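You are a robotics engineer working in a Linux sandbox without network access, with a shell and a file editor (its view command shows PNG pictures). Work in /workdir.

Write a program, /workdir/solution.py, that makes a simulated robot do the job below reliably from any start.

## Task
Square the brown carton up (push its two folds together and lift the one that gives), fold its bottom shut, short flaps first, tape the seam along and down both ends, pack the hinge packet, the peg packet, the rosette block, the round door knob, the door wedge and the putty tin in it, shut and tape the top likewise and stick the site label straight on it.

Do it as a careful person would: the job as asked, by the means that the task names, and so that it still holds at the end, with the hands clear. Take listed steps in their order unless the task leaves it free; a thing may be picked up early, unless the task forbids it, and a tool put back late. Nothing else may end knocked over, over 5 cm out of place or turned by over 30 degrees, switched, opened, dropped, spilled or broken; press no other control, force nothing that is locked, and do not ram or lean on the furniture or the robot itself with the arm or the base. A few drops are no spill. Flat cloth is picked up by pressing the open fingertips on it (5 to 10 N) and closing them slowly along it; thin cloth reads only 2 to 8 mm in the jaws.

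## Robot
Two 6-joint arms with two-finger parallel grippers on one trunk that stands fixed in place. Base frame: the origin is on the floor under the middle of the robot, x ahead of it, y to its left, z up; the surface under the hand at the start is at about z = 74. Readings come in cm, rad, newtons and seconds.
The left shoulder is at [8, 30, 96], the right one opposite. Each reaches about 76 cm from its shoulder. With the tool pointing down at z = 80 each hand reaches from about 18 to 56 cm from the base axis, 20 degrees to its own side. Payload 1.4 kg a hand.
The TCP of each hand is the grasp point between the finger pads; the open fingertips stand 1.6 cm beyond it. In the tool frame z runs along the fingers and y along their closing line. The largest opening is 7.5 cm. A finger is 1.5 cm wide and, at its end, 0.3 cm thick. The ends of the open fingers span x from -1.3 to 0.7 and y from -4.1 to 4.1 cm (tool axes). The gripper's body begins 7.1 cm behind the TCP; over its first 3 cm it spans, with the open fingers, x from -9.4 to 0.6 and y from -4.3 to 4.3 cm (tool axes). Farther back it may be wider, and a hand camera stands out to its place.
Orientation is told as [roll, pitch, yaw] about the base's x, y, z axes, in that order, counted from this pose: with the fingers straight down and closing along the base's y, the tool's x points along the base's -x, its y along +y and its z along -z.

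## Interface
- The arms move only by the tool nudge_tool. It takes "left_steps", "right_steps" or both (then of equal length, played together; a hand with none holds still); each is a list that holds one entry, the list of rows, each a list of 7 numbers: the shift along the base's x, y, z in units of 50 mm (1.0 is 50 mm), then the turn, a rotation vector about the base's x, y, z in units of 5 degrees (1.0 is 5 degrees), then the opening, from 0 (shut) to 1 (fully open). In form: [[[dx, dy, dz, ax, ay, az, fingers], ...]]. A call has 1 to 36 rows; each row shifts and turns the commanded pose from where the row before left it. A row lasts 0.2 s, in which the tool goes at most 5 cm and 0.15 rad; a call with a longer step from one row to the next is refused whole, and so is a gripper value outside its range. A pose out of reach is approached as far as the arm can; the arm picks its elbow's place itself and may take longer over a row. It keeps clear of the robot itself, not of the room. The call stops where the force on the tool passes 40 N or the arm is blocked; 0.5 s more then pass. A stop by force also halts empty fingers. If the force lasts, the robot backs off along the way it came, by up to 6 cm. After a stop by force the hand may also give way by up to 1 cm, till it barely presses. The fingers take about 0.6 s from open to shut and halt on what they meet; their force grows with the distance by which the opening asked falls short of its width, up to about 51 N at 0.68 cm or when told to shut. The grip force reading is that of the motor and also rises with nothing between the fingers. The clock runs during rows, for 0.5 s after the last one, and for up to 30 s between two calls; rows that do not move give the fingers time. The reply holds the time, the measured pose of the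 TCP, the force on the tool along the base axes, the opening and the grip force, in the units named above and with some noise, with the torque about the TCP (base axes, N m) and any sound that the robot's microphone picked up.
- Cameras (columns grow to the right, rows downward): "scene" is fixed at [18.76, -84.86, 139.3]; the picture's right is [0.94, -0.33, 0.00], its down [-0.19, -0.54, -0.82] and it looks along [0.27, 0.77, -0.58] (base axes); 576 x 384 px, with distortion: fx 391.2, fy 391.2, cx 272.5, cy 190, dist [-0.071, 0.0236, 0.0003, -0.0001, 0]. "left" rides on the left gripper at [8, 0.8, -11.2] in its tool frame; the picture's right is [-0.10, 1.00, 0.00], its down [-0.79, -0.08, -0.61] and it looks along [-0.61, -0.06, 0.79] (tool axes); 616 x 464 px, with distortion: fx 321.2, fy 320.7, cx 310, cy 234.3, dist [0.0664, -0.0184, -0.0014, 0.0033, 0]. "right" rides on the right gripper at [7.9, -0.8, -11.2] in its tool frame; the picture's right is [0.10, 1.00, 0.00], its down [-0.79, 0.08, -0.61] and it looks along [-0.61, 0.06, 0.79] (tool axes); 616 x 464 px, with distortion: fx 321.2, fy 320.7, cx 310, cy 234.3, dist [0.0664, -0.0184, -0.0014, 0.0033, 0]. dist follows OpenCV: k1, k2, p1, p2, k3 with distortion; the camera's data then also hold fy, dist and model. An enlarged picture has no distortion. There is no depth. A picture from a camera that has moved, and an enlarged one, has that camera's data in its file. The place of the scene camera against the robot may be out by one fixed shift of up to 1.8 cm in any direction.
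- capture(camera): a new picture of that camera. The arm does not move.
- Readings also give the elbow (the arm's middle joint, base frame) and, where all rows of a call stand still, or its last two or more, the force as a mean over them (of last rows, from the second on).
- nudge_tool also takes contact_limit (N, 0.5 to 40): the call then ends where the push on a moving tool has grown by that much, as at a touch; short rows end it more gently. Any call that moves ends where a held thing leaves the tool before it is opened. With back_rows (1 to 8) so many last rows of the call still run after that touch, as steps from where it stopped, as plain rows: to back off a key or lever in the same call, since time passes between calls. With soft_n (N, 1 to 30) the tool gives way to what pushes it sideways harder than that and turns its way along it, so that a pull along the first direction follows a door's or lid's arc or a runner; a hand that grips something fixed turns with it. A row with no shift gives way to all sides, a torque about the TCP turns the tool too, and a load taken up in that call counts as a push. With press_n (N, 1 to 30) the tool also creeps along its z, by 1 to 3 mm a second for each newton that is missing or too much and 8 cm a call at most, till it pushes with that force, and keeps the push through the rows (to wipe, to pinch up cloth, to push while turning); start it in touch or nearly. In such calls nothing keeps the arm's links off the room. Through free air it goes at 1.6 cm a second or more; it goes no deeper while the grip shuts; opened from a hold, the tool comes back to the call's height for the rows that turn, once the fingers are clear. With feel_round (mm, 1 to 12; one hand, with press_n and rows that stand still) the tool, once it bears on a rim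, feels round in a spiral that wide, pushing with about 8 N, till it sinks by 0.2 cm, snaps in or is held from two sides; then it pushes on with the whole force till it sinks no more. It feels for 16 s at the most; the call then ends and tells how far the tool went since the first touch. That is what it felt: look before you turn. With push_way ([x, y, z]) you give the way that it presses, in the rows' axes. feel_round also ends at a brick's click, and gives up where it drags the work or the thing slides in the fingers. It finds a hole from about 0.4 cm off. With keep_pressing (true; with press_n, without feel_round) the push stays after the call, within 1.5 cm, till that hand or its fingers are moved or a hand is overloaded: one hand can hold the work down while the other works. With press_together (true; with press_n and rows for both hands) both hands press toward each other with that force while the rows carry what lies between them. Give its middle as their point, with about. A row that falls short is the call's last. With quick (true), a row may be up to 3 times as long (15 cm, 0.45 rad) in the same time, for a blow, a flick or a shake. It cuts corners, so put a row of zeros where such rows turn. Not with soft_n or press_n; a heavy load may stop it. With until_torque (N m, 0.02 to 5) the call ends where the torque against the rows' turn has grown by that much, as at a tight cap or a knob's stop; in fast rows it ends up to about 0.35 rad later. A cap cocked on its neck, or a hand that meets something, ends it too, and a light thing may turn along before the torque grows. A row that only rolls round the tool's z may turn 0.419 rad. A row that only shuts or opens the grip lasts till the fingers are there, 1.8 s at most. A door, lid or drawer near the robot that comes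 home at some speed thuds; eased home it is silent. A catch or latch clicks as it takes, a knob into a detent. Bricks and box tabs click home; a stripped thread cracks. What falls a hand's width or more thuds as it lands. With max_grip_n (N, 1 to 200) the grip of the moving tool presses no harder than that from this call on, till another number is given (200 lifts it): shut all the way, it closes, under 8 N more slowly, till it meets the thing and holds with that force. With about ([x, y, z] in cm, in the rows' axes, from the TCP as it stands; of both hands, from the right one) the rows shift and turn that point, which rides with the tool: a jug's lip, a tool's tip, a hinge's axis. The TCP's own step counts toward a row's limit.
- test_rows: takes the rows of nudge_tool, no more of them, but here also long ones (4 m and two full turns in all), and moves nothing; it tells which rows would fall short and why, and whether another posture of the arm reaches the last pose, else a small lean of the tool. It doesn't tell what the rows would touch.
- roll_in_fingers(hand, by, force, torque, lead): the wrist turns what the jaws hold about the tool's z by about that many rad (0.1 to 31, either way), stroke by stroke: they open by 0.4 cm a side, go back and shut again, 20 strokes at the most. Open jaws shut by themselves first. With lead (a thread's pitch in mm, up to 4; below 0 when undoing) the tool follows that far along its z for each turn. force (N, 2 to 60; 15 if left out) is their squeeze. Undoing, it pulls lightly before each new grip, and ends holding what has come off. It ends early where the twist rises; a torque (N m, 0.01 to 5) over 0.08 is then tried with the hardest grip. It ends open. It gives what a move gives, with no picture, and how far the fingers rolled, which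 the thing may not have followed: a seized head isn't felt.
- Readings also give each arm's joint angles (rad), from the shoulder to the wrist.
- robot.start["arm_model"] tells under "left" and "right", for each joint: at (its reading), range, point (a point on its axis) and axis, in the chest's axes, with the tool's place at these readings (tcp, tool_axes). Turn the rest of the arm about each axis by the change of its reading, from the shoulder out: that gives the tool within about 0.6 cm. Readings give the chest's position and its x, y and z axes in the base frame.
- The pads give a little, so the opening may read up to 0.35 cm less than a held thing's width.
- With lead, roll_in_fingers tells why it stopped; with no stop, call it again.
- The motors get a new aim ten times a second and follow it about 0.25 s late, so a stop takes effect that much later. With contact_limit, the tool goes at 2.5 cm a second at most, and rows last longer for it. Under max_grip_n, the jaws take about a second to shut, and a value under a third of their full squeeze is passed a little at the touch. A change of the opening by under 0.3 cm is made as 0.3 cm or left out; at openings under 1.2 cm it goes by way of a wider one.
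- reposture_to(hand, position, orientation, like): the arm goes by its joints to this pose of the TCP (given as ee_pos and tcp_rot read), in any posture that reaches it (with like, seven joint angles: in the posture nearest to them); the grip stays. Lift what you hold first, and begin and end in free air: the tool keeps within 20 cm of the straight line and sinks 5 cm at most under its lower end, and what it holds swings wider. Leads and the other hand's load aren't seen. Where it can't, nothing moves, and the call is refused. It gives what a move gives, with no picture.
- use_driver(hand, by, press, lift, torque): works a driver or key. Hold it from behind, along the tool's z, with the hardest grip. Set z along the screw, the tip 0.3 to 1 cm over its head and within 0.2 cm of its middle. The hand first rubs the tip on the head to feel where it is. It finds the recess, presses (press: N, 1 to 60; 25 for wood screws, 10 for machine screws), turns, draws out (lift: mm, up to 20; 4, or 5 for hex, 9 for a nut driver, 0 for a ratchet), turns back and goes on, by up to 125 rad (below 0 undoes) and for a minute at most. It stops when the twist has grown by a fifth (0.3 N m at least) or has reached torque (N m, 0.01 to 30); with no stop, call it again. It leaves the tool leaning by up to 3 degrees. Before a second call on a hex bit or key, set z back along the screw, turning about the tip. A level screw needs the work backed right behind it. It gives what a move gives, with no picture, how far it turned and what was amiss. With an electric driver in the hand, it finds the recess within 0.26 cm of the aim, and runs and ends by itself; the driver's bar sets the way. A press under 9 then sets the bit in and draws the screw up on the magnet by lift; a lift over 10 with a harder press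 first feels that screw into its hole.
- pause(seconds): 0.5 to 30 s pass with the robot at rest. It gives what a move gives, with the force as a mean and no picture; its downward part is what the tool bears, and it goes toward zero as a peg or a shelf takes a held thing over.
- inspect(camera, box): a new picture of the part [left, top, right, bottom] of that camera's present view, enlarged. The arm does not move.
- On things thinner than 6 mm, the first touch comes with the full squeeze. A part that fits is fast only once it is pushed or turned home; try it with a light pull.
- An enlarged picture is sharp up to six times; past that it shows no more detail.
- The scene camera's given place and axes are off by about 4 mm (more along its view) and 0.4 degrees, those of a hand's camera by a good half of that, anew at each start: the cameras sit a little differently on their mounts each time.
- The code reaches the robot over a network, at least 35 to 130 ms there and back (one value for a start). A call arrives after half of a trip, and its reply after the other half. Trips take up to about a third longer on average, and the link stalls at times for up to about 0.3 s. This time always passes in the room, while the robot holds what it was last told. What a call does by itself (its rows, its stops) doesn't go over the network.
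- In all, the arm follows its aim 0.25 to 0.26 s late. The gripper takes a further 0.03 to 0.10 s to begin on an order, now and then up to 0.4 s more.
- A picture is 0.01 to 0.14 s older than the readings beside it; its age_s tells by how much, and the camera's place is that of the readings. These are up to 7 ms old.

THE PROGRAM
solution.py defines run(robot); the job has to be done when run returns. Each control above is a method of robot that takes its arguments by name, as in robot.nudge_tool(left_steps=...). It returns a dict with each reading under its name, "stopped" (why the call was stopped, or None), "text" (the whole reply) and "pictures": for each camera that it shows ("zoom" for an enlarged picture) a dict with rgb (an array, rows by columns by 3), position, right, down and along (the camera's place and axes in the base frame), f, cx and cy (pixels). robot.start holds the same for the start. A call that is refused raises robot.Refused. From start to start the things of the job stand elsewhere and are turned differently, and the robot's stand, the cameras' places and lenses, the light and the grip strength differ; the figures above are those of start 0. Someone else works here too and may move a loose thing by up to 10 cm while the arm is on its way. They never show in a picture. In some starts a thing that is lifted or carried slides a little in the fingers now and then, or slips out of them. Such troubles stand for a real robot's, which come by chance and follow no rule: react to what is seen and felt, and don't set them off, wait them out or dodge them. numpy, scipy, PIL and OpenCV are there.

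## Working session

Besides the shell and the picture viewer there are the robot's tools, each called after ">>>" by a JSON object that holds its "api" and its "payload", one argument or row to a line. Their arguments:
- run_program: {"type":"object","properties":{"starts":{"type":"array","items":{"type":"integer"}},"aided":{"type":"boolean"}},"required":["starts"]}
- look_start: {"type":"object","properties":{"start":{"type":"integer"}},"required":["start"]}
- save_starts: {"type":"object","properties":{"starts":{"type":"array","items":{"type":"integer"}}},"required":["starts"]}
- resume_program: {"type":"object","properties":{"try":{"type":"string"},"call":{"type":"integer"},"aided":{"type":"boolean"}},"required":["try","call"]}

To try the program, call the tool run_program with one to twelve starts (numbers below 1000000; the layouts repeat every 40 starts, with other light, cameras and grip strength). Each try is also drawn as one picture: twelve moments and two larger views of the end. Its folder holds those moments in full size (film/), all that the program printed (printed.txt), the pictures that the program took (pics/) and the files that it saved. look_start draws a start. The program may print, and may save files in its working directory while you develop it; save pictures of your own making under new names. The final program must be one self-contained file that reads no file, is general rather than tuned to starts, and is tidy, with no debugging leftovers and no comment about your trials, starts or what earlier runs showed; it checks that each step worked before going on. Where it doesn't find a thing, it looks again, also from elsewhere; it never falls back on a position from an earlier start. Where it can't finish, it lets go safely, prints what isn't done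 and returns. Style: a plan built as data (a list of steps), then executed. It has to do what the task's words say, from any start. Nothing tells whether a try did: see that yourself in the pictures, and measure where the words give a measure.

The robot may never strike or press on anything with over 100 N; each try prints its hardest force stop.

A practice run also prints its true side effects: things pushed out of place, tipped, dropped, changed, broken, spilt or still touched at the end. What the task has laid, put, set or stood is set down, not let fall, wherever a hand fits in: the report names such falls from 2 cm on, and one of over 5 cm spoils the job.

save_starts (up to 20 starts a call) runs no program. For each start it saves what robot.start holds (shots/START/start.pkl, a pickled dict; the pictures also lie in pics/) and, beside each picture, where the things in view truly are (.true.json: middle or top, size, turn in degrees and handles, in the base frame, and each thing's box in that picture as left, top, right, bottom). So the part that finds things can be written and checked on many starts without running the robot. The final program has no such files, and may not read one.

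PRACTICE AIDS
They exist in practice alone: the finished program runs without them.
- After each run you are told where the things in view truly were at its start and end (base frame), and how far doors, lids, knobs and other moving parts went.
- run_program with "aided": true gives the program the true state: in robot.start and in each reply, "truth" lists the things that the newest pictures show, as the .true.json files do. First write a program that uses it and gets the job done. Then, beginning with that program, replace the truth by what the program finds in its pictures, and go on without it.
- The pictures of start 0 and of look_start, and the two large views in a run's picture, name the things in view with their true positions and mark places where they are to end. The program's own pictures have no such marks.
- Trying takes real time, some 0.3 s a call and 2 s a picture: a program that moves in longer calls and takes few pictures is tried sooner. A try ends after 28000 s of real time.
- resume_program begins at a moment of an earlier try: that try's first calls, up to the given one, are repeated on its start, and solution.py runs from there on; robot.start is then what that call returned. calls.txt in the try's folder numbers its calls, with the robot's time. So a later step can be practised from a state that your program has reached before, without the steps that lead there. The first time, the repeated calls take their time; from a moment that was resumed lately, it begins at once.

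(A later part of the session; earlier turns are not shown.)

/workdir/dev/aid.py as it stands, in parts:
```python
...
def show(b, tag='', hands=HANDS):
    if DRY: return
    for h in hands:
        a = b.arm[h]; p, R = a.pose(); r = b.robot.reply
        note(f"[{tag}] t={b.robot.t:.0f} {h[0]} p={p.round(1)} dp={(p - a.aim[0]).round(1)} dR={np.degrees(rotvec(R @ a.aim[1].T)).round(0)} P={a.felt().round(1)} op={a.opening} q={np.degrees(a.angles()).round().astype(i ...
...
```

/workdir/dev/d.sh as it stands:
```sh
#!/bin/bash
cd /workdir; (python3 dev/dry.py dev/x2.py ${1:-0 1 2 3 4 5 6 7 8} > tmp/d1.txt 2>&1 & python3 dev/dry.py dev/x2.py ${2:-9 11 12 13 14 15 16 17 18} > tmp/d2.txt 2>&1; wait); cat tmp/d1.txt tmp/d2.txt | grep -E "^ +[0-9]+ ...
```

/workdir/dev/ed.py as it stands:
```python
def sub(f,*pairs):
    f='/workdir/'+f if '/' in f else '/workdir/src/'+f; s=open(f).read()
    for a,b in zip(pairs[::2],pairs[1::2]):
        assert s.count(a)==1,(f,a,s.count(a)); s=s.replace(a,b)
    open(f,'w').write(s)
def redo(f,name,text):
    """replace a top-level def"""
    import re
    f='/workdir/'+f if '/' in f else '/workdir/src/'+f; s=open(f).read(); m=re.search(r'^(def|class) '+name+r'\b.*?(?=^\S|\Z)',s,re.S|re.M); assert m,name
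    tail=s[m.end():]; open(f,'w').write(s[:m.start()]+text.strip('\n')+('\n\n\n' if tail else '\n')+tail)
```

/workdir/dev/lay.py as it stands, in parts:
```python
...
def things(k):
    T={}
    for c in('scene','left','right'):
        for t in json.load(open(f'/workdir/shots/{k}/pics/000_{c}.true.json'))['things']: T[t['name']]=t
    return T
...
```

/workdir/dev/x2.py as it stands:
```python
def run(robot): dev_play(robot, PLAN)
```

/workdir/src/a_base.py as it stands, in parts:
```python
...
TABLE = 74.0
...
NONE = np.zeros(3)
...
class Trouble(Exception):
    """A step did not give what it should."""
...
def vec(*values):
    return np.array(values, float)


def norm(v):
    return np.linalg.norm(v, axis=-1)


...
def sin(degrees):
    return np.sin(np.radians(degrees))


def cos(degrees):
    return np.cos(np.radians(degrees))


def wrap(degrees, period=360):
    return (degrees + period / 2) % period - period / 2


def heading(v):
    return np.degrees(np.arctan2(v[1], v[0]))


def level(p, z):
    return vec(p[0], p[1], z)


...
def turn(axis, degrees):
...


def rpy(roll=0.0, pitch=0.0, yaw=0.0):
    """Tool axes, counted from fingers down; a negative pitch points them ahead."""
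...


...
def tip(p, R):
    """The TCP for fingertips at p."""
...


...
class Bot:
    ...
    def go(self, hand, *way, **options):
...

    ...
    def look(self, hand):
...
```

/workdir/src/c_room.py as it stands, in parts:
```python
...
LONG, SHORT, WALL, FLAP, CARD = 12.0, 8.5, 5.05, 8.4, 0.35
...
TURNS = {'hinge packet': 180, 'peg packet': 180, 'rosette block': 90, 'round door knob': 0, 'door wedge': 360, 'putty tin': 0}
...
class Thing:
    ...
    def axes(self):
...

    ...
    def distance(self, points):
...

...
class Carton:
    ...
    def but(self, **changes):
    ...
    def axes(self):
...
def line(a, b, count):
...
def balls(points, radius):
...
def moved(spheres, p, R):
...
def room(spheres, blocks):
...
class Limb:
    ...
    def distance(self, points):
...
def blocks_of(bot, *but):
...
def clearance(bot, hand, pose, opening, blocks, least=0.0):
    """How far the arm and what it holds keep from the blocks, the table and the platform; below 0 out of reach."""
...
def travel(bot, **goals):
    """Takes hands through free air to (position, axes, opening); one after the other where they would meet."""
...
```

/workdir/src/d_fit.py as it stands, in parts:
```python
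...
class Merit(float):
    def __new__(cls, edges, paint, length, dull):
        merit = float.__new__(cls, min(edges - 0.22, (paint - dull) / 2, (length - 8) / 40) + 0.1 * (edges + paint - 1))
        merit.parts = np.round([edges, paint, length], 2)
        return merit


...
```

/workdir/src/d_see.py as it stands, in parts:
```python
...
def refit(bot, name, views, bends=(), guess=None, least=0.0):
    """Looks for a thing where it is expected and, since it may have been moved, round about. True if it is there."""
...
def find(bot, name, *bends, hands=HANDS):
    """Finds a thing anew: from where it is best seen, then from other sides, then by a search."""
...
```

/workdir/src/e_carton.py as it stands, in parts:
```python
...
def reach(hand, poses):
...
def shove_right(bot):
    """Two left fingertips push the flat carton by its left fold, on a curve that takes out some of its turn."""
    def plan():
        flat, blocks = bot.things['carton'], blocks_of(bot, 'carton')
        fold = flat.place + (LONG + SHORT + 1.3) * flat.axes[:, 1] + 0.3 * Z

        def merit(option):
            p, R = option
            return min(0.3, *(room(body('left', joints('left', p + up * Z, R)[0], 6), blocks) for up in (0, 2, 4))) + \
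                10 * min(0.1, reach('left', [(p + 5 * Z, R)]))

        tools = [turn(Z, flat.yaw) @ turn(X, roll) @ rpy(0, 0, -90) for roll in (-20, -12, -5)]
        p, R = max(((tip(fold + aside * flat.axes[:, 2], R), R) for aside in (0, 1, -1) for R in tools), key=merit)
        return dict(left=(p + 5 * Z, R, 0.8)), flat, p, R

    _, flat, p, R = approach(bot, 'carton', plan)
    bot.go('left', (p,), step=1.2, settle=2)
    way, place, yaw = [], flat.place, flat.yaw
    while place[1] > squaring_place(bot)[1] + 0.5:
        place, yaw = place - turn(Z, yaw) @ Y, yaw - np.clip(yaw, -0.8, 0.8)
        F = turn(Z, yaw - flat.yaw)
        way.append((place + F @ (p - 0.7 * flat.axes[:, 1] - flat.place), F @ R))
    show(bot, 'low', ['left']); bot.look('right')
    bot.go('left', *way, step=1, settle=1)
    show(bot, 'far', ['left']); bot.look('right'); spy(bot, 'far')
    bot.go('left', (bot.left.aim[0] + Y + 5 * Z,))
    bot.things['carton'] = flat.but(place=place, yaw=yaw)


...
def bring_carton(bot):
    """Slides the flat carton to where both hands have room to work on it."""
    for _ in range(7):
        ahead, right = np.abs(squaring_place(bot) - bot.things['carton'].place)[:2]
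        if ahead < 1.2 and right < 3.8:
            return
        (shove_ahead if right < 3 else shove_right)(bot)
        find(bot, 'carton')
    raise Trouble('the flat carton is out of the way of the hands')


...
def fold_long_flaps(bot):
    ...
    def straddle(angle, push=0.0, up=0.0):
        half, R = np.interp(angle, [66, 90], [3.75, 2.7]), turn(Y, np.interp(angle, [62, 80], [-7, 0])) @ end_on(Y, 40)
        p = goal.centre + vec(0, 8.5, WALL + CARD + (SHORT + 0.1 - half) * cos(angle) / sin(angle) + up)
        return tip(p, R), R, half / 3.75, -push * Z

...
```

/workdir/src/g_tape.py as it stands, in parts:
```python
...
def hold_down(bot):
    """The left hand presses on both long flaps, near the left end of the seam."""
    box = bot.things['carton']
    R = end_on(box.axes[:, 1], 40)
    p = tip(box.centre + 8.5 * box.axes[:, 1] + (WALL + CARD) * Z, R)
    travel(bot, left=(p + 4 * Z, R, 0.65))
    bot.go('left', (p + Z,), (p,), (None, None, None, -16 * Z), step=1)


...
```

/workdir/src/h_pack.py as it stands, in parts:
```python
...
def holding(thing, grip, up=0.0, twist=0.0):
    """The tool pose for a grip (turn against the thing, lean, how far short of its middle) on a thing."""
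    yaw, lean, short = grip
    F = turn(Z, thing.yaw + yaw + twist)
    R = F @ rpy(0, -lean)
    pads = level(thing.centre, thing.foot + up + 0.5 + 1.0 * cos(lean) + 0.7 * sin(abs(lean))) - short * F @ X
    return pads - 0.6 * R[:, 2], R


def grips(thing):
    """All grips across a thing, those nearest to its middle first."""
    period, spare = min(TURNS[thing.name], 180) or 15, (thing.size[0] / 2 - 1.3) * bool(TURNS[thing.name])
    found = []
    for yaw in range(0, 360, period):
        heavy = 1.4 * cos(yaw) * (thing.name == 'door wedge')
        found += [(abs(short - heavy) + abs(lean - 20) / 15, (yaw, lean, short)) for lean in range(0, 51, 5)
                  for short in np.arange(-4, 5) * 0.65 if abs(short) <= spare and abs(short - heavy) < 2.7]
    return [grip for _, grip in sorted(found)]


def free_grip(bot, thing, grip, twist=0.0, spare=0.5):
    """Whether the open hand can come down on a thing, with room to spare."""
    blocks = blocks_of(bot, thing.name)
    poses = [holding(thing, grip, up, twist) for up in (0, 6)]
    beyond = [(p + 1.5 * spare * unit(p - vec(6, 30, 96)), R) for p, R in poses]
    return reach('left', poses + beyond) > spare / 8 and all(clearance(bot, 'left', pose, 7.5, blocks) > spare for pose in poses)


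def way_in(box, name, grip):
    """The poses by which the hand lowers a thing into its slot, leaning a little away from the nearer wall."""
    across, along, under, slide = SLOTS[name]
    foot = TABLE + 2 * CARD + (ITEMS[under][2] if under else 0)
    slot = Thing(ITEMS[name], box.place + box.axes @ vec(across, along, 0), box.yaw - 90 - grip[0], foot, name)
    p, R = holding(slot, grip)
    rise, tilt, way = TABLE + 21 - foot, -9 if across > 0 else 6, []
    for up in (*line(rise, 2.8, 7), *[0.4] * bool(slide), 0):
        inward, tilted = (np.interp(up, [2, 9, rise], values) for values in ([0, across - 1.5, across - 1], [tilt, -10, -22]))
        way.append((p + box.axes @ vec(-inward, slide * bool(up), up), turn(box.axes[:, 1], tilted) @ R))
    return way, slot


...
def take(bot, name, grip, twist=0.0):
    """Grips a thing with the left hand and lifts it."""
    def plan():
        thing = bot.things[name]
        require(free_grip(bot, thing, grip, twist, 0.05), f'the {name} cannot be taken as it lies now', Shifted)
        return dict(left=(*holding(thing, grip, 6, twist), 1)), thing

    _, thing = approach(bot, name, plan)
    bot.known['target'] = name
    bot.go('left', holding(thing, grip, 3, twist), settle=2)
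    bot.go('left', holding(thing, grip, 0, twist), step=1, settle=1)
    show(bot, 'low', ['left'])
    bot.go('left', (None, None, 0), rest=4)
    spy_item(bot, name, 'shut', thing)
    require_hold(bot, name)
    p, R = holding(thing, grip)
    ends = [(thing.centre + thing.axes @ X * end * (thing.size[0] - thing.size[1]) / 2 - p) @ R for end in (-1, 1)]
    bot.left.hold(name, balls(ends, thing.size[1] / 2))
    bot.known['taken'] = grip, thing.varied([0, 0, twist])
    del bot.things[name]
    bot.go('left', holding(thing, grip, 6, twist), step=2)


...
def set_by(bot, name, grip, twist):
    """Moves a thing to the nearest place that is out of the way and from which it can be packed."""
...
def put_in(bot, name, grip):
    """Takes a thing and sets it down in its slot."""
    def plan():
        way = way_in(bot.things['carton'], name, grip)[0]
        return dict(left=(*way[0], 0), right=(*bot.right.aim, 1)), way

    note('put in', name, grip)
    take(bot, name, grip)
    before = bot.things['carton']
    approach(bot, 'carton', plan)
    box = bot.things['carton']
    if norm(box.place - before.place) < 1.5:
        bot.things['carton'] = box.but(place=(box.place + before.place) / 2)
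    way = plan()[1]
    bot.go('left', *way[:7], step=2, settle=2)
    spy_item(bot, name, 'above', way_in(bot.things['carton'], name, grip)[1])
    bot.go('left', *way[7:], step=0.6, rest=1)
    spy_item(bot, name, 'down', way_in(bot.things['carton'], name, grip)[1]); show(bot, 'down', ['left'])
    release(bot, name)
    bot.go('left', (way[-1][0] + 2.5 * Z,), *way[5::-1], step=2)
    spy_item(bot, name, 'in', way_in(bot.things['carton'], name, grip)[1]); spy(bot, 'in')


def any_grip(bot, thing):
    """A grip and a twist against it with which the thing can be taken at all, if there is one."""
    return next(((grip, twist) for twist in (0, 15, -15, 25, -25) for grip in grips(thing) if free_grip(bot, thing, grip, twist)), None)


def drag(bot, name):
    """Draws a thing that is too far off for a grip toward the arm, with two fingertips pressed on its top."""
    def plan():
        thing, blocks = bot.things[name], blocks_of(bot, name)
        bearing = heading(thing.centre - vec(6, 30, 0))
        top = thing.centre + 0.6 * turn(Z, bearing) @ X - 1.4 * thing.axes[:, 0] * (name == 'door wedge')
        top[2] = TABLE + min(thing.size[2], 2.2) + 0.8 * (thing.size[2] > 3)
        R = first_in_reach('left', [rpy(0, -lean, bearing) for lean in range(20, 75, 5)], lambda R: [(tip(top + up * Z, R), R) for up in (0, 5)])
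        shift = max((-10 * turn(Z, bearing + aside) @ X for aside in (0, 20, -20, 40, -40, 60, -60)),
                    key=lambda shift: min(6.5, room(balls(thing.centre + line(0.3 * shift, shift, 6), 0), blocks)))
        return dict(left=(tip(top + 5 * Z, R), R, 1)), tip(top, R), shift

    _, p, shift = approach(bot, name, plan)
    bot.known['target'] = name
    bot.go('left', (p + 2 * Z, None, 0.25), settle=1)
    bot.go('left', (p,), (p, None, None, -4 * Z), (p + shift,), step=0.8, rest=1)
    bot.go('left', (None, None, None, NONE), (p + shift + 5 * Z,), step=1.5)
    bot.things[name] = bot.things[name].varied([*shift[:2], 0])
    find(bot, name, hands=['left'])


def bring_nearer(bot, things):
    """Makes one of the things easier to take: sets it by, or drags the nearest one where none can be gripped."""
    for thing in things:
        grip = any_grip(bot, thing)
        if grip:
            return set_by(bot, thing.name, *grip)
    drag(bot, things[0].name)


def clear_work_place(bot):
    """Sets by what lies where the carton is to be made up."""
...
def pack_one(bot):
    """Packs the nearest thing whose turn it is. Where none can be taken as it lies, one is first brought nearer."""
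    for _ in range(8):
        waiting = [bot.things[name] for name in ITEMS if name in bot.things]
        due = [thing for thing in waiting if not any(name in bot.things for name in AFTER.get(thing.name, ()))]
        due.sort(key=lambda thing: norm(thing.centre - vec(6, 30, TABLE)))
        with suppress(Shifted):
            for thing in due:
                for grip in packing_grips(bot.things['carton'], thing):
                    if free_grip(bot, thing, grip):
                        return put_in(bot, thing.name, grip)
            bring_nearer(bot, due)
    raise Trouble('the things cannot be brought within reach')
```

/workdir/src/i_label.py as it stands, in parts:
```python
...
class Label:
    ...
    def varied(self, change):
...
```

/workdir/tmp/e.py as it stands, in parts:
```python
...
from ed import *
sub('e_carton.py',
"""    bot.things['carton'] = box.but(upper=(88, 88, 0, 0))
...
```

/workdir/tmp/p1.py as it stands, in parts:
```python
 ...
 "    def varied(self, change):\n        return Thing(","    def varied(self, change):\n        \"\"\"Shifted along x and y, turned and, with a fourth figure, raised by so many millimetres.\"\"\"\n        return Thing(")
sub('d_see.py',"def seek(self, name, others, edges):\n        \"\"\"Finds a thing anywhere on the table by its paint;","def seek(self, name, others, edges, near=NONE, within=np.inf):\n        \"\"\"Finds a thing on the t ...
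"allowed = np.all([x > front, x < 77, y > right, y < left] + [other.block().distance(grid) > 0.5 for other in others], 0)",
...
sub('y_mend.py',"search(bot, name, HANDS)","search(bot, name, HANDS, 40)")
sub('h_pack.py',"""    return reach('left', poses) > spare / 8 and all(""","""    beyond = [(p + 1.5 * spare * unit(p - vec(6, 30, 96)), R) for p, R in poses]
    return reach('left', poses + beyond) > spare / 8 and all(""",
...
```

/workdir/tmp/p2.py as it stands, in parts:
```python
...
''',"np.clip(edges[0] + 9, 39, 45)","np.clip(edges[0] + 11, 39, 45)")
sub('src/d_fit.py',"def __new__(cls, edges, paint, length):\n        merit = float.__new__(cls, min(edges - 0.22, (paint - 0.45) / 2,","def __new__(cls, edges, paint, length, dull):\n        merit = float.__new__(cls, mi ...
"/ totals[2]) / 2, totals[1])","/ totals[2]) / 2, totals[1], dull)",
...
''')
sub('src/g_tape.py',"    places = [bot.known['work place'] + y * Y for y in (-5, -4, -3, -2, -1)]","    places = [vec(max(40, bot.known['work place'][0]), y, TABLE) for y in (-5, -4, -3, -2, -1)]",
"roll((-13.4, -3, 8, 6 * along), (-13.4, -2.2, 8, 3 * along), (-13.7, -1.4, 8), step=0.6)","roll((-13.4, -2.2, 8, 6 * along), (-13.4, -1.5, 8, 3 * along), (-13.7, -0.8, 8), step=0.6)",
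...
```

```bash
cd /workdir; cp -r src src_old2; cat > tmp/ed1.py <<'EOF'
import sys; sys.path.insert(0, 'dev')
from ed import *
redo('d_see.py', 'approach', '''
def alike(before, after, period):
    return norm(after.centre - before.centre) < 1.5 and abs(wrap(after.yaw - before.yaw, period or 1)) < 12


def approach(bot, name, plan, refine=True):
    """Takes the hands to where the plan has them hover, and looks once more; follows a thing that has been moved."""
    period = TURNS.get(name, 360)
    for _ in range(4):
        before, hover = bot.things[name], plan()[0]
        travel(bot, **hover)
        if not refit(bot, name, [bot.look(h) for h in hover]) or not alike(before, bot.things[name], period):
            find(bot, name, hands=list(hover))
            travel(bot, **plan()[0])
        elif not refine:
            bot.things[name] = before
        if alike(before, bot.things[name], period):
            return plan()
    raise Trouble(f'the {name} does not stay in one place')
''')
sub('d_fit.py', "(length - 8) / 40) + 0.1", "(length - 8) / 40, 0.06) + 0.1")
sub('h_pack.py',
    "thing.foot + up + 0.5 + 1.0 * cos(lean) + 0.7 * sin(abs(lean)))", "thing.foot + up + max(0.5, lean / 10 - 4.5) + cos(lean) + 0.7 * sin(lean))",
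    "for lean in range(0, 51, 5)", "for lean in range(0, 56, 5)",
    '''def grips(thing):''', '''def hovering(thing, grip, twist):
    """Over a grip, and so far back that the camera has the thing in view."""
    yaw, lean, short = grip
    return holding(thing, (yaw, lean, short + max(0, lean - 25) / 6), 6, twist)


def grips(thing):''',
    "poses = [holding(thing, grip, up, twist) for up in (0, 6)]", "poses = [holding(thing, grip, 0, twist), holding(thing, grip, 6, twist), hovering(thing, grip, twist)]",
    "p + 1.5 * spare * unit", "p + 2.5 * spare * unit",
    "*[0.4] * bool(slide)", "*[1.2] * bool(slide)",
    "return dict(left=(*holding(thing, grip, 6, twist), 1)), thing", "return dict(left=(*hovering(thing, grip, twist), 1)), thing",
    "bot.go('left', holding(thing, grip, 3, twist), settle=2)", "bot.go('left', holding(thing, grip, 6, twist), holding(thing, grip, 3, twist), settle=2)",
    '''    take(bot, name, grip)
    before = bot.things['carton']
    approach(bot, 'carton', plan)
    box = bot.things['carton']
    if norm(box.place - before.place) < 1.5:
        bot.things['carton'] = box.but(place=(box.place + before.place) / 2)
    way = plan()[1]
''', '''    take(bot, name, grip)
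    _, way = approach(bot, 'carton', plan, refine=False)
''',
    '''    for _ in range(8):
        waiting''', '''    find(bot, 'carton')
    for _ in range(8):
        waiting''')
redo('h_pack.py', 'any_grip', '''
def any_grip(bot, thing, spare):
    """A grip and a twist against it with which the thing can be taken at all, if there is one."""
    options = ((grip, twist) for twist in (0, 15, -15, 25, -25) for grip in grips(thing))
    return next((option for option in options if free_grip(bot, thing, *option, spare)), None)


def hook(thing, aside, lean):
    """The pose with the fingertips hooked over a thing's far top edge, and the way in which they draw it."""
    out, wedge = turn(Z, heading(thing.centre - vec(6, 30, 0)) + aside) @ X, thing.name == 'door wedge'
    ray = thing.centre - 1.8 * wedge * thing.axes[:, 0] + line(NONE, 7 * out, 71)
    edge = ray[thing.distance(ray) < 0][-1]
    height = np.interp((edge - thing.centre) @ thing.axes[:, 0], [-4.2, 4.2], [3.4, 0.3]) if wedge else thing.size[2]
    R = rpy(0, -lean, heading(out))
    return tip(level(edge + 1.5 * out, TABLE + max(1, height - (63 - lean) / 20)), R), R, -out
''')
redo('h_pack.py', 'drag', '''
def drag(bot, name):
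    """Draws a thing that is too far off for a grip toward the arm."""
    def merit(option):
        p, R, way = option
        blocks, track = blocks_of(bot, name), line(NONE, 8 * way, 5)
        free = [clearance(bot, 'left', (p + shift, R), 2.3, blocks, -1) + 1 for shift in track]
        free.append(room(balls(bot.things[name].centre + track[1:], 4), blocks) + 1)
        return 10 * min(0.15, reach('left', [(p - 0.8 * way, R)])) + 0.3 * min(2, *free)

    def plan():
        p, R, way = max((hook(bot.things[name], aside, lean) for aside in (0, 12, -12, 25, -25) for lean in range(40, 61, 4)), key=merit)
        return dict(left=(p + 7 * way + 5 * Z, R, 1)), p, way

    _, p, way = approach(bot, name, plan)
    bot.known['target'] = name
    bot.go('left', (p + 3 * way + 5 * Z, None, 0.3), (p + 2 * Z,), step=1.5, settle=1)
    show(bot, 'over', ['left'])
    bot.go('left', (p,), (p, None, None, 2 * way - 3 * Z), (p + 8 * way,), step=0.4, rest=1)
    show(bot, 'drawn', ['left'])
    bot.go('left', (None, None, None, NONE), (p + 8 * way + 5 * Z,), step=1.5)
    bot.things[name] = bot.things[name].varied([*8 * way[:2], 0])
    find(bot, name, hands=['left'])
''')
redo('h_pack.py', 'bring_nearer', '''
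def bring_nearer(bot, things):
    """Makes one of the things easier to take: sets it by, or drags the nearest one where none can be gripped."""
    for spare in (0.5, 0.2):
        for thing in things:
            grip = any_grip(bot, thing, spare)
            if grip:
                return set_by(bot, thing.name, *grip)
    drag(bot, things[0].name)
''')
sub('e_carton.py', "p = goal.centre + vec(0, 8.5, WALL", "p = goal.centre + vec(0, 6, WALL")
sub('g_tape.py', "box.centre + 8.5 * box.axes[:, 1] + (WALL + CARD) * Z, R)", "box.centre + 6 * box.axes[:, 1] + (WALL + CARD) * Z, R)",
    "near the left end of the seam", "on the left half of the seam")
EOF
python3 tmp/ed1.py && dev/b.sh dev/x2.py && grep -h -B2 '^== \(9\|37\|38\|35\|36\) fold_long' runs/10[5-7]_*/log.txt | grep seen | cut -c1-170 | head -40; cat dev/truth.py | head -60
```

```text
   seen xy=[41.8 -6.1] yaw=-4 skew=-1 up=[90 90 90 90] m=0.05[ 0.25  0.94 57.69] | err [-0.3  1.2] 1 sk 1 fl [-5 -6  0  3] lo [0 0 0 0] DZ=0.6 TILT=4
   seen xy=[41.8 -6.5] yaw=6 skew=-4 up=[90 90 90 90] m=-0.01[ 0.2   0.96 68.36] | err [-1.1 -0.3] -1 sk -1 fl [-4 -6 11 13] lo [0 0 0 0]
   seen xy=[43.  -5.7] yaw=7 skew=-4 up=[90 90 90 90] m=0.30[ 0.47  0.97 73.51] | err [0.1 0.5] 1 sk -1 fl [-4 -6 11 13] lo [ 0  0 -2  0]
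   seen xy=[42.8 -5.4] yaw=5 skew=-1 up=[90 90 90 90] m=0.27[ 0.45  0.96 66.64] | err [-1.1 -0.7] -1 sk 1 fl [-4 -6  0  0] lo [0 0 0 0]
   seen xy=[41.4 -6.6] yaw=-8 skew=0 up=[90 90 90 90] m=0.09[ 0.29  0.94 58.77] | err [-1.  -0.7] 0 sk -1 fl [-2  0  0  2] lo [90 90 90 90]
   seen xy=[39.2 -4.1] yaw=1 skew=-1 up=[90 90 90 90] m=0.27[ 0.45  0.9  72.16] | err [-0.2 -0.7] -1 sk 1 fl [-5 -6  0  0] lo [0 0 0 0]
   seen xy=[38.8 -5.8] yaw=1 skew=0 up=[90 90 90 90] m=0.22[ 0.41  0.88 60.3 ] | err [-0.2 -0.5] -0 sk -1 fl [-4  0  0  0] lo [90 90 90 90]
   seen xy=[38.9 -2.8] yaw=3 skew=-1 up=[90 90 90 90] m=0.19[ 0.39  0.83 64.63] | err [-0.2 -0.4] 0 sk 1 fl [-5 -7  0  0] lo [0 0 0 0]
   seen xy=[39.1 -3.5] yaw=-1 skew=0 up=[90 90 90 90] m=0.11[ 0.32  0.85 61.62] | err [-0.  -0.3] 0 sk -1 fl [-4  0  0  0] lo [90 90 90 90]
   seen xy=[39.5 -5.7] yaw=-1 skew=-1 up=[90 90 90 90] m=0.14[ 0.35  0.74 70.56] | err [ 0.1 -0.5] -1 sk 1 fl [-6 -6  0  1] lo [0 0 0 0]
   seen xy=[38.4 -5.1] yaw=0 skew=0 up=[90 90 90 90] m=0.14[ 0.35  0.73 61.51] | err [-0.1 -0.6] -0 sk -1 fl [-2  0  0  0] lo [90 90 90 90]
   seen xy=[42.2 -5.7] yaw=-2 skew=-1 up=[90 90 90 90] m=0.36[ 0.54  0.95 60.49] | err [-0.3 -0.3] -0 sk 1 fl [-5 -6  0  0] lo [0 0 0 0]
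   seen xy=[38.6 -6. ] yaw=-0 skew=-0 up=[90 90 90 90] m=0.17[ 0.37  0.86 67.7 ] | err [-0.6 -0.7] -2 sk 1 fl [-5 -6  0  1] lo [0 0 0 0]
   seen xy=[39.6 -6.5] yaw=-1 skew=-1 up=[90 90 90 90] m=0.18[ 0.37  0.87 71.96] | err [ 0.1 -0.6] -1 sk 1 fl [-6 -5  0  0] lo [0 0 0 0]
   seen xy=[39.2 -5.1] yaw=-7 skew=0 up=[90 90 90 90] m=0.16[ 0.36  0.86 62.25] | err [-0.1 -0.7] -0 sk -1 fl [-3  0  0  1] lo [90 90 90 90]
   seen xy=[39.5 -6.7] yaw=-1 skew=-1 up=[90 90 90 90] m=0.17[ 0.36  0.9  70.24] | err [-0.1 -0.4] -1 sk 1 fl [-5 -5  0  2] lo [0 0 0 0]
   seen xy=[39.7 -6.2] yaw=-6 skew=0 up=[90 90 90 90] m=0.27[ 0.46  0.85 61.17] | err [-0.3 -0.1] -0 sk -1 fl [-3  0  0  1] lo [90 90 90 90]


# ================================================================ DEV: truth stand-ins
def true_carton(P, like):
    return true_carton_(P.fresh, like) or true_carton_(P.truth, like)
def true_carton_(T, like):
    """Carton from the truth, labelled like the expected one."""
    T = {tuple(n.split()[2:]): t for n, t in T.items() if n.startswith('brown carton') and 'inside' not in n}
    sk = [t['now'] if 'back' not in n else 180 - t['now'] for n, t in T.items() if n[-1:] == ('wall',)]
    skew = (np.mean(sk) if sk else like.skew + 90) - 90
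    names = ('left', 'right', 'front', 'back')
    ang = lambda end: [T[(w, end, 'flap')]['now'] if (w, end, 'flap') in T else np.nan for w in names]
    c = Carton((0, 0), 0, 0, skew, np.nan_to_num(ang('bottom')), np.nan_to_num(ang('top')))
    own = c.own_panels().mean(1)
    keys = [('left', 'wall'), ('right', 'wall'), (), ('back', 'wall')] + [(w, e, 'flap') for e in ('bottom', 'top') for w in names]
    use = [i for i, k in enumerate(keys) if k in T]
    if len(use) < 3: return None
    A, B = own[use], np.array([T[keys[i]]['centre'] for i in use])
    C = Rotation.align_vectors(B - B.mean(0), A - A.mean(0))[0].as_matrix(); m = B.mean(0) - C @ A.mean(0)
    best = None
    for F, order in ((np.eye(3), [0, 1, 2, 3]), (np.diag([-1., -1, 1]), [1, 0, 3, 2]), (np.diag([-1., 1, -1]), [0, 1, 3, 2]), (np.diag([1., -1, -1]), [1, 0, 2, 3])):
        fit = np.trace(like.axes.T @ C @ F)
        if best is None or fit > best[0]: best = (fit, F, order)
    _, F, order = best; C = C @ F; flip = F[2, 2] < 0
    up, lo = [np.array(ang(e))[order] for e in (('top', 'bottom') if flip else ('bottom', 'top'))]
    out = Carton(m, heading(C[:, 1]) - 90, like.pitch, -skew if flip else skew, np.where(np.isnan(up), like.upper, up), np.where(np.isnan(lo), like.lower, lo))
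    out.yaw = wrap(out.yaw)
    return out, m[2] - out.centre[2], np.degrees(norm(rotvec(out.axes.T @ C)))
def tell(c, dz=0, tilt=0):
    return f'xy={c.place[:2].round(1)} yaw={c.yaw:.0f} skew={c.skew:.0f} up={c.upper.round().astype(int)} lo={c.lower.round().astype(int)}' + (f' DZ={dz:.1f} TILT={tilt:.0f}' if abs(dz) > .3 or tilt > 2.5 else '')
def spy(bot, tag, hands=()):
    if DRY: return
    r = true_carton(bot.robot, bot.things['carton']) if bot.robot.truth else None
    note(f'   <{tag}> t={bot.robot.t:.0f}', tell(to_robot(bot, r[0]), *r[1:]) if r else '', 'op', bot.left.opening, bot.right.opening)
    if hands: show(bot, tag, hands)
ALIAS = {'gun': 'blue tape gun', 'feeder': 'site label'}
def true_thing(T, name):
    t = T.get(ALIAS.get(name, name))
    if not t: return None
    p = vec(*t['centre'])
    if name == 'feeder': return Thing(SIZES[name], p + turn(Z, t['yaw'] + 90) @ X, t['yaw'] + 90, name=name)
    return Thing(SIZES[name], p, t['yaw'], t['foot_top_z'][0], name=name)
def to_robot(bot, t):
    tf = bot.known.get('tf', NONE); F = turn(Z, tf[2])
    if isinstance(t, Carton): return t.but(place=F @ t.place + vec(*tf[:2], 0), yaw=t.yaw + tf[2])
    return Thing(t.size, F @ t.centre + vec(*tf[:2], 0), t.yaw + tf[2], t.foot, t.name)
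def seen(bot, name, thing, merit, views=()):
    for v in views: v.expect, v.found, v.name = bot.things[name], thing, name
    s, P = '', bot.robot
    if name == 'carton':
        r = true_carton(P, thing) if P.truth else None
        if not r and 'brown carton' in P.truth and not views:
            c = P.truth['brown carton']; r = Carton(vec(*c['centre']) + 8.5 * turn(Z, c['yaw']) @ X, c['yaw'] + 90, -90, -88), 0, 0
        if r and 'tf' not in bot.known:
            d = wrap(thing.yaw - r[0].yaw); bot.known['tf'] = np.r_[(thing.place - turn(Z, d) @ r[0].place)[:2], d]; note('tf', bot.known['tf'], 'edges', np.round(bot.known['edges']))
        if r:
            t = to_robot(bot, r[0]); s = f' | err {(thing.place - t.place)[:2].round(1)} {wrap(thing.yaw - t.yaw):.0f} sk {thing.skew - t.skew:.0f} fl {(thing.upper - t.upper).round().astype(int)} lo {t.lower.round().astype(int)}' + (f' DZ={r[1]:.1f} TILT={r[2]:.0f}' if abs(r[1]) > .3 or r[2] > 2.5 else '')
        return note(f'   seen {tell(thing).split(" lo=")[0]} m={merit:.2f}{getattr(merit, "parts", "")}{s}')
    t = true_thing(P.truth, name)
    if t:
```

```bash
cd /workdir; cat dev/dry.py; time N=60 timeout 500 dev/d.sh
```

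```text
"""dry run: python3 dev/dry.py exp.py layouts... -> reach margins and gaps per step"""
import sys,glob,pickle,json,os,numpy as np
os.makedirs('/workdir/tmp/dry',exist_ok=True); exp=os.path.abspath(sys.argv[1]); os.chdir('/workdir/tmp/dry')
W=[]
def DRY(b,hand,p,R=None,opening=None):
    if hand is None:
        if W:
            m=min(W,key=lambda w:w[0]); g=min(W,key=lambda w:w[1]); c=min(W,key=lambda w:w[2][0]); out=[]
            if m[0]<-.005: out.append(f'margin {m[0]:.2f} {m[3][0]} {m[4].round()} q={np.degrees(m[5]).round()} L{m[6]}')
            if g[1]<0.5: out.append(f'arms {g[1]:.1f} L{g[6]}')
            if c[2][0]<0.7: out.append(f'{c[2][1]} {c[2][0]:.1f} {c[3][0]} {c[4].round()} L{c[6]}')
            if out: print(f'  {K} {p}:',' | '.join(out))
        W.clear(); b.known['target']=None; return
    q,mg=joints(hand,p,R); B=body(hand,q,7.5*opening); AT[hand]=B; o='left' if hand=='right' else 'right'
    H=np.vstack([B,moved(b.arm[hand].held,p,R)]); f=sys._getframe()
    while f.f_code.co_name in('DRY','solve','move','go','both'): f=f.f_back
    cl=[(room(B[:-3],[PLATFORM]),'platform')]+[(room(H,[t.block()]),n) for n,t in b.things.items() if n!='carton' and not (n==b.known.get('target'))]
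    W.append((mg,gap(B,AT[o]) if o in AT else 9,min(cl),hand,p,q,f'{f.f_code.co_name}:{f.f_lineno-f.f_code.co_firstlineno}'+(f'<{f.f_back.f_code.co_name}' if f.f_code.co_name=='travel' else '')))
AT={}
exec(''.join(open(f).read() for f in sorted(glob.glob('/workdir/src/*.py'))+['/workdir/dev/aid.py','/workdir/dev/truth.py',exp]))
class Fake:
    Refused=Exception
    def __init__(s,k):
        s.start=pickle.load(open(f'/workdir/shots/{k}/start.pkl','rb')); s.r={k:v for k,v in s.start.items() if k!='pictures'}; s.r.update(text='',stopped=None); T={}
        for c in('scene','left','right'):
            for t in json.load(open(f'/workdir/shots/{k}/pics/000_{c}.true.json'))['things']: T[t['name']]=t
        for d in sorted(glob.glob(f'/workdir/runs/*_start{k}/views.pkl'))[:1]:
            for v in pickle.load(open(d,'rb'))['views'][:22]: T.update({n:t for n,t in v['truth'].items() if n not in T})
        if 'label feeder' not in T:
            l=T['site label']; T['label feeder']=dict(l,name='label feeder',centre=vec(*l['centre'])+2.6*turn(Z,l['yaw']+90)@X)
        if 'blue tape gun' not in T: T['blue tape gun']=dict(name='blue tape gun',centre=[T['brown carton']['centre'][0]+3,T['brown carton']['centre'][1]-39,76.9],yaw=0,foot_top_z=[74])
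        s.start['truth']=list(T.values()); s.pose={h:read_pose(s.r,h) for h in HANDS}
    def nudge_tool(s,**k):
        for h in HANDS:
            for row in k.get(h+'_steps',[[]])[0]:
                p,R=s.pose[h]; s.pose[h]=(p+5*vec(*row[:3]),spin(np.radians(5*vec(*row[3:6])))@R); s.r[h+'_opening']=max(row[6]*7.5,.27)
            s.r[h+'_ee_pos']=s.pose[h][0]; s.r[h+'_tcp_rot']=Rotation.from_matrix(s.pose[h][1]@DOWN).as_euler('xyz')
        s.r['t']+=.5+.2*max(len(k.get(h+'_steps',[[]])[0]) for h in HANDS); return dict(s.r)
    def pause(s,seconds): s.r['t']+=seconds; return dict(s.r)
_n=note
def note(*a):
    pass
def calibrate(b): to_posture(b,REST)
def require(c,m,k=0):
    if not c and any(w in m for w in ('free way','no room','reach','drag')): print('  ',K,'REQ',m,sys._getframe(1).f_lineno,sys._getframe(3).f_code.co_name,sys._getframe(3).f_lineno)
def refit(b,*a,**k): b.known['last views']=[]; return True
def sight_roller(b): pass
def sight_label(b,e,s): return e,b.things['carton']
def taped(*a): return 1
_cut=cut_tape
def cut_tape(b):
    b.go('right',rolling(b,14.6,1.5,10),rolling(b,14.6,-3,10)); b.heard='snap'; _cut(b)
PLAN=[(a,[(c,cut_tape if s is _cut else globals()[s.__name__],*r) for c,s,*r in st]) for a,st in PLAN]
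Arm.has_lost=lambda *a:False
def roller_at(b):
    box,(p,R)=b.things['carton'],b.right.aim; r=(p+R@b.right.point-box.centre)@box.axes-(WALL+CARD)*Z; b.heard='rip rip'
    return r+3*Y*(0<r[2]<2 and r[1]<-13)
def take_stock(bot):
    T=bot.robot.truth; c=T['brown carton']
    bot.things['carton']=Carton(vec(*c['centre'])+8.5*turn(Z,c['yaw'])@X,c['yaw']+90,-90,-88)
    for n in SIZES:
        t=true_thing(T,n)
        if t: bot.things[n]=t
    e=[25,36,35,23,23.5,24,28.5,18,31,35,25,29,21,24,23.5,24,29,21,21,23][K]; r={5:-51,2:-53,7:-50,9:-50}.get(K,-58)
    bot.known['edges']=(e,r,r+124); bot.known['work place']=vec(np.clip(e+11,39,45),0,TABLE)
DevBot.look=lambda *a,**k:None
Arm.pose=lambda s:getattr(s,'aim',None) or chain(s.hand,s.angles())[:2]
Bot.settle=lambda *a:None
PLAN=[(a,[(c,globals()[s.__name__],*r) for c,s,*r in st]) for a,st in PLAN]
for K in (map(int,sys.argv[2:]) if sys.argv[2:] else range(20)):
    AT.clear(); W.clear(); f=Fake(K); run(f)
print('t',round(f.r['t']))
  2 bring_carton: hinge packet 0.2 l [52. 32. 76.] Lshove_right:16
  7 bring_carton: platform -0.5 l [23. 10. 81.] Ltravel:24<approach
  11 bring_carton: rosette block 0.6 l [53. 34. 76.] Lshove_right:16
  16 bring_carton: hinge packet 0.5 l [37. 26. 76.] Lshove_right:16
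  18 bring_carton: peg packet 0.5 l [42. 32. 76.] Lshove_right:16
  8 fetch_gun: platform 0.0 r [ 27. -45.  80.] Ltake_gun:8
  8 fetch_gun: platform 0.0 r [ 27. -45.  80.] Ltake_gun:8
  8 fetch_gun: platform 0.0 r [ 27. -45.  80.] Ltake_gun:8
  8 fetch_gun: platform 0.0 r [ 27. -45.  80.] Ltake_gun:8
  1 fold_long_flaps: margin -0.05 l [43.  9. 96.] q=[  8.  50.  64.  91.  11. -64.] Lfold_long_flaps:40
  2 fold_long_flaps: margin -0.05 l [43.  9. 96.] q=[  8.  50.  64.  91.  11. -64.] Lfold_long_flaps:40
  7 fold_long_flaps: margin -0.13 l [38. 12. 96.] q=[  4.  42.  81.  95.  13. -78.] Lfold_long_flaps:40
  9 fold_long_flaps: margin -0.05 l [43.  9. 96.] q=[  8.  50.  64.  91.  11. -64.] Lfold_long_flaps:40
  8 lay_gun_by: platform 0.4 r [ 27. -45.  77.] Llay_gun:9
  8 lay_gun_by: platform 0.4 r [ 27. -45.  77.] Llay_gun:9
  8 lay_gun_by: platform 0.4 r [ 27. -45.  77.] Llay_gun:9
  8 lay_gun_by: platform 0.4 r [ 27. -45.  77.] Llay_gun:9
  5 lay_tape: feeder 0.5 r [ 40. -25.  98.] Lroll:2
  7 lay_tape: feeder 0.5 r [ 40. -23.  98.] Lroll:2
  8 pack_one: round door knob 0.7 l [58. 24. 77.] Ltake:10
  12 pack_one: platform 0.7 l [28. 28. 76.] Ltake:10
  16 pack_one: round door knob 0.7 l [55. 45. 76.] Ltake:12
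  2 square_up: arms 0.5 Lsquare_up:28
  9 square_up: arms 0.5 Lsquare_up:30
  17 square_up: platform 0.2 l [28.  3. 78.] Lsquare_up:32
real	2m30.820s
user	4m56.700s
sys	0m0.281s
```

>>> {"api": "resume_program", "payload": {
  "try": "107_start49",
  "call": 307,
  "aided": true
}}

```text
start 49: the program ran to its end; ended at 1247 s after 325 calls; force stops 0; side effects: none; picture: runs/110_start49/film.png
truly, at the start (base frame, cm): brown carton middle [49.5, 22.0, 74.2], turned -88.0 degrees; hinge packet middle [40.8, 40.5, 75.4], turned -28.0 degrees; brown carton inside top [45.1, 21.8, 82.8], turned -88.0 degrees; peg packet middle [73.4, 47.2, 75.7], turned -77.0 degrees; rosette block middle [53.8, 51.0, 75.2], turned -68.0 degrees; round door knob middle [45.4, 58.0, 75.9], turned 170.0 degrees; door wedge middle [65.3, 38.6, 75.5], turned -10.0 degrees; putty tin middle [64.9, 55.9, 75.7], turned -59.0 degrees; site label middle [63.0, -31.9, 81.5], turned -97.0 degrees; brown carton back bottom flap middle [40.8, 4.7, 75.2], turned to 0.0 degrees (shut 90.0, open 0.0); brown carton right bottom flap middle [41.3, 1.2, 74.5], turned to -0.0 degrees (shut 90.0, open 0.0); brown carton left bottom flap middle [40.4, 25.2, 74.9], turned to 0.0 degrees (shut 90.0, open 0.0); brown carton front bottom flap middle [40.2, 21.6, 74.2], turned to 0.0 degrees (shut 90.0, open 0.0); brown carton back wall middle [50.2, 5.0, 75.2], turned to 178.0 degrees (shut 90.0, open 0.0); brown carton left wall middle [49.4, 25.5, 74.9], turned to 2.0 degrees (shut 90.0, open 0.0); brown carton back top flap middle [59.6, 5.4, 75.2], turned to 0.0 degrees (shut 90.0, open 0.0)
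truly, at the end (base frame, cm): brown carton middle [53.8, 8.1, 79.2], turned -87.0 degrees; site label middle [41.2, 7.2, 84.5], turned 5.0 degrees; brown carton left wall middle [44.4, 19.5, 79.2], turned to 88.7 degrees (shut 90.0, open 0.0); brown carton left top flap middle [44.8, 15.2, 83.9], turned to 90.0 degrees (shut 90.0, open 0.0); brown carton back top flap middle [40.8, 6.9, 84.3], turned to 90.2 degrees (shut 90.0, open 0.0); brown carton back wall middle [36.5, 6.6, 79.2], turned to 91.3 degrees (shut 90.0, open 0.0); brown carton front top flap middle [49.5, 7.8, 84.3], turned to 90.1 degrees (shut 90.0, open 0.0); brown carton right wall middle [45.9, -4.8, 79.2], turned to 88.7 degrees (shut 90.0, open 0.0); label feeder middle [65.6, -32.2, 77.7], turned -97.0 degrees
truly, parts that move: brown carton back bottom flap turns from 90 (shut) to 0 (open) degrees: 0 at the start, 0 to 90.3 on the way, 90 at the end; brown carton right bottom flap turns from 90 (shut) to 0 (open) degrees: -0 at the start, -0 to 90 on the way, 89.7 at the end; brown carton left bottom flap turns from 90 (shut) to 0 (open) degrees: 0 at the start, 0 to 90 on the way, 89.7 at the end; brown carton front bottom flap turns from 90 (shut) to 0 (open) degrees: 0 at the start, 0 to 90.3 on the way, 90 at the end; brown carton back wall turns from 90 (shut) to 0 (open) degrees: 178 at the start, 91.1 to 178 on the way, 91.3 at the end; brown carton left wall turns from 90 (shut) to 0 (open) degrees: 2 at the start, 2 to 88.8 on the way, 88.7 at the end; brown carton back top flap turns from 90 (shut) to 0 (open) degrees: 0 at the start, -0.9 to 90.4 on the way, 90.2 at the end; brown carton left top flap turns from 90 (shut) to 0 (open) degrees: 0 at the start, 0 to 140.7 on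 the way, 90 at the end
```

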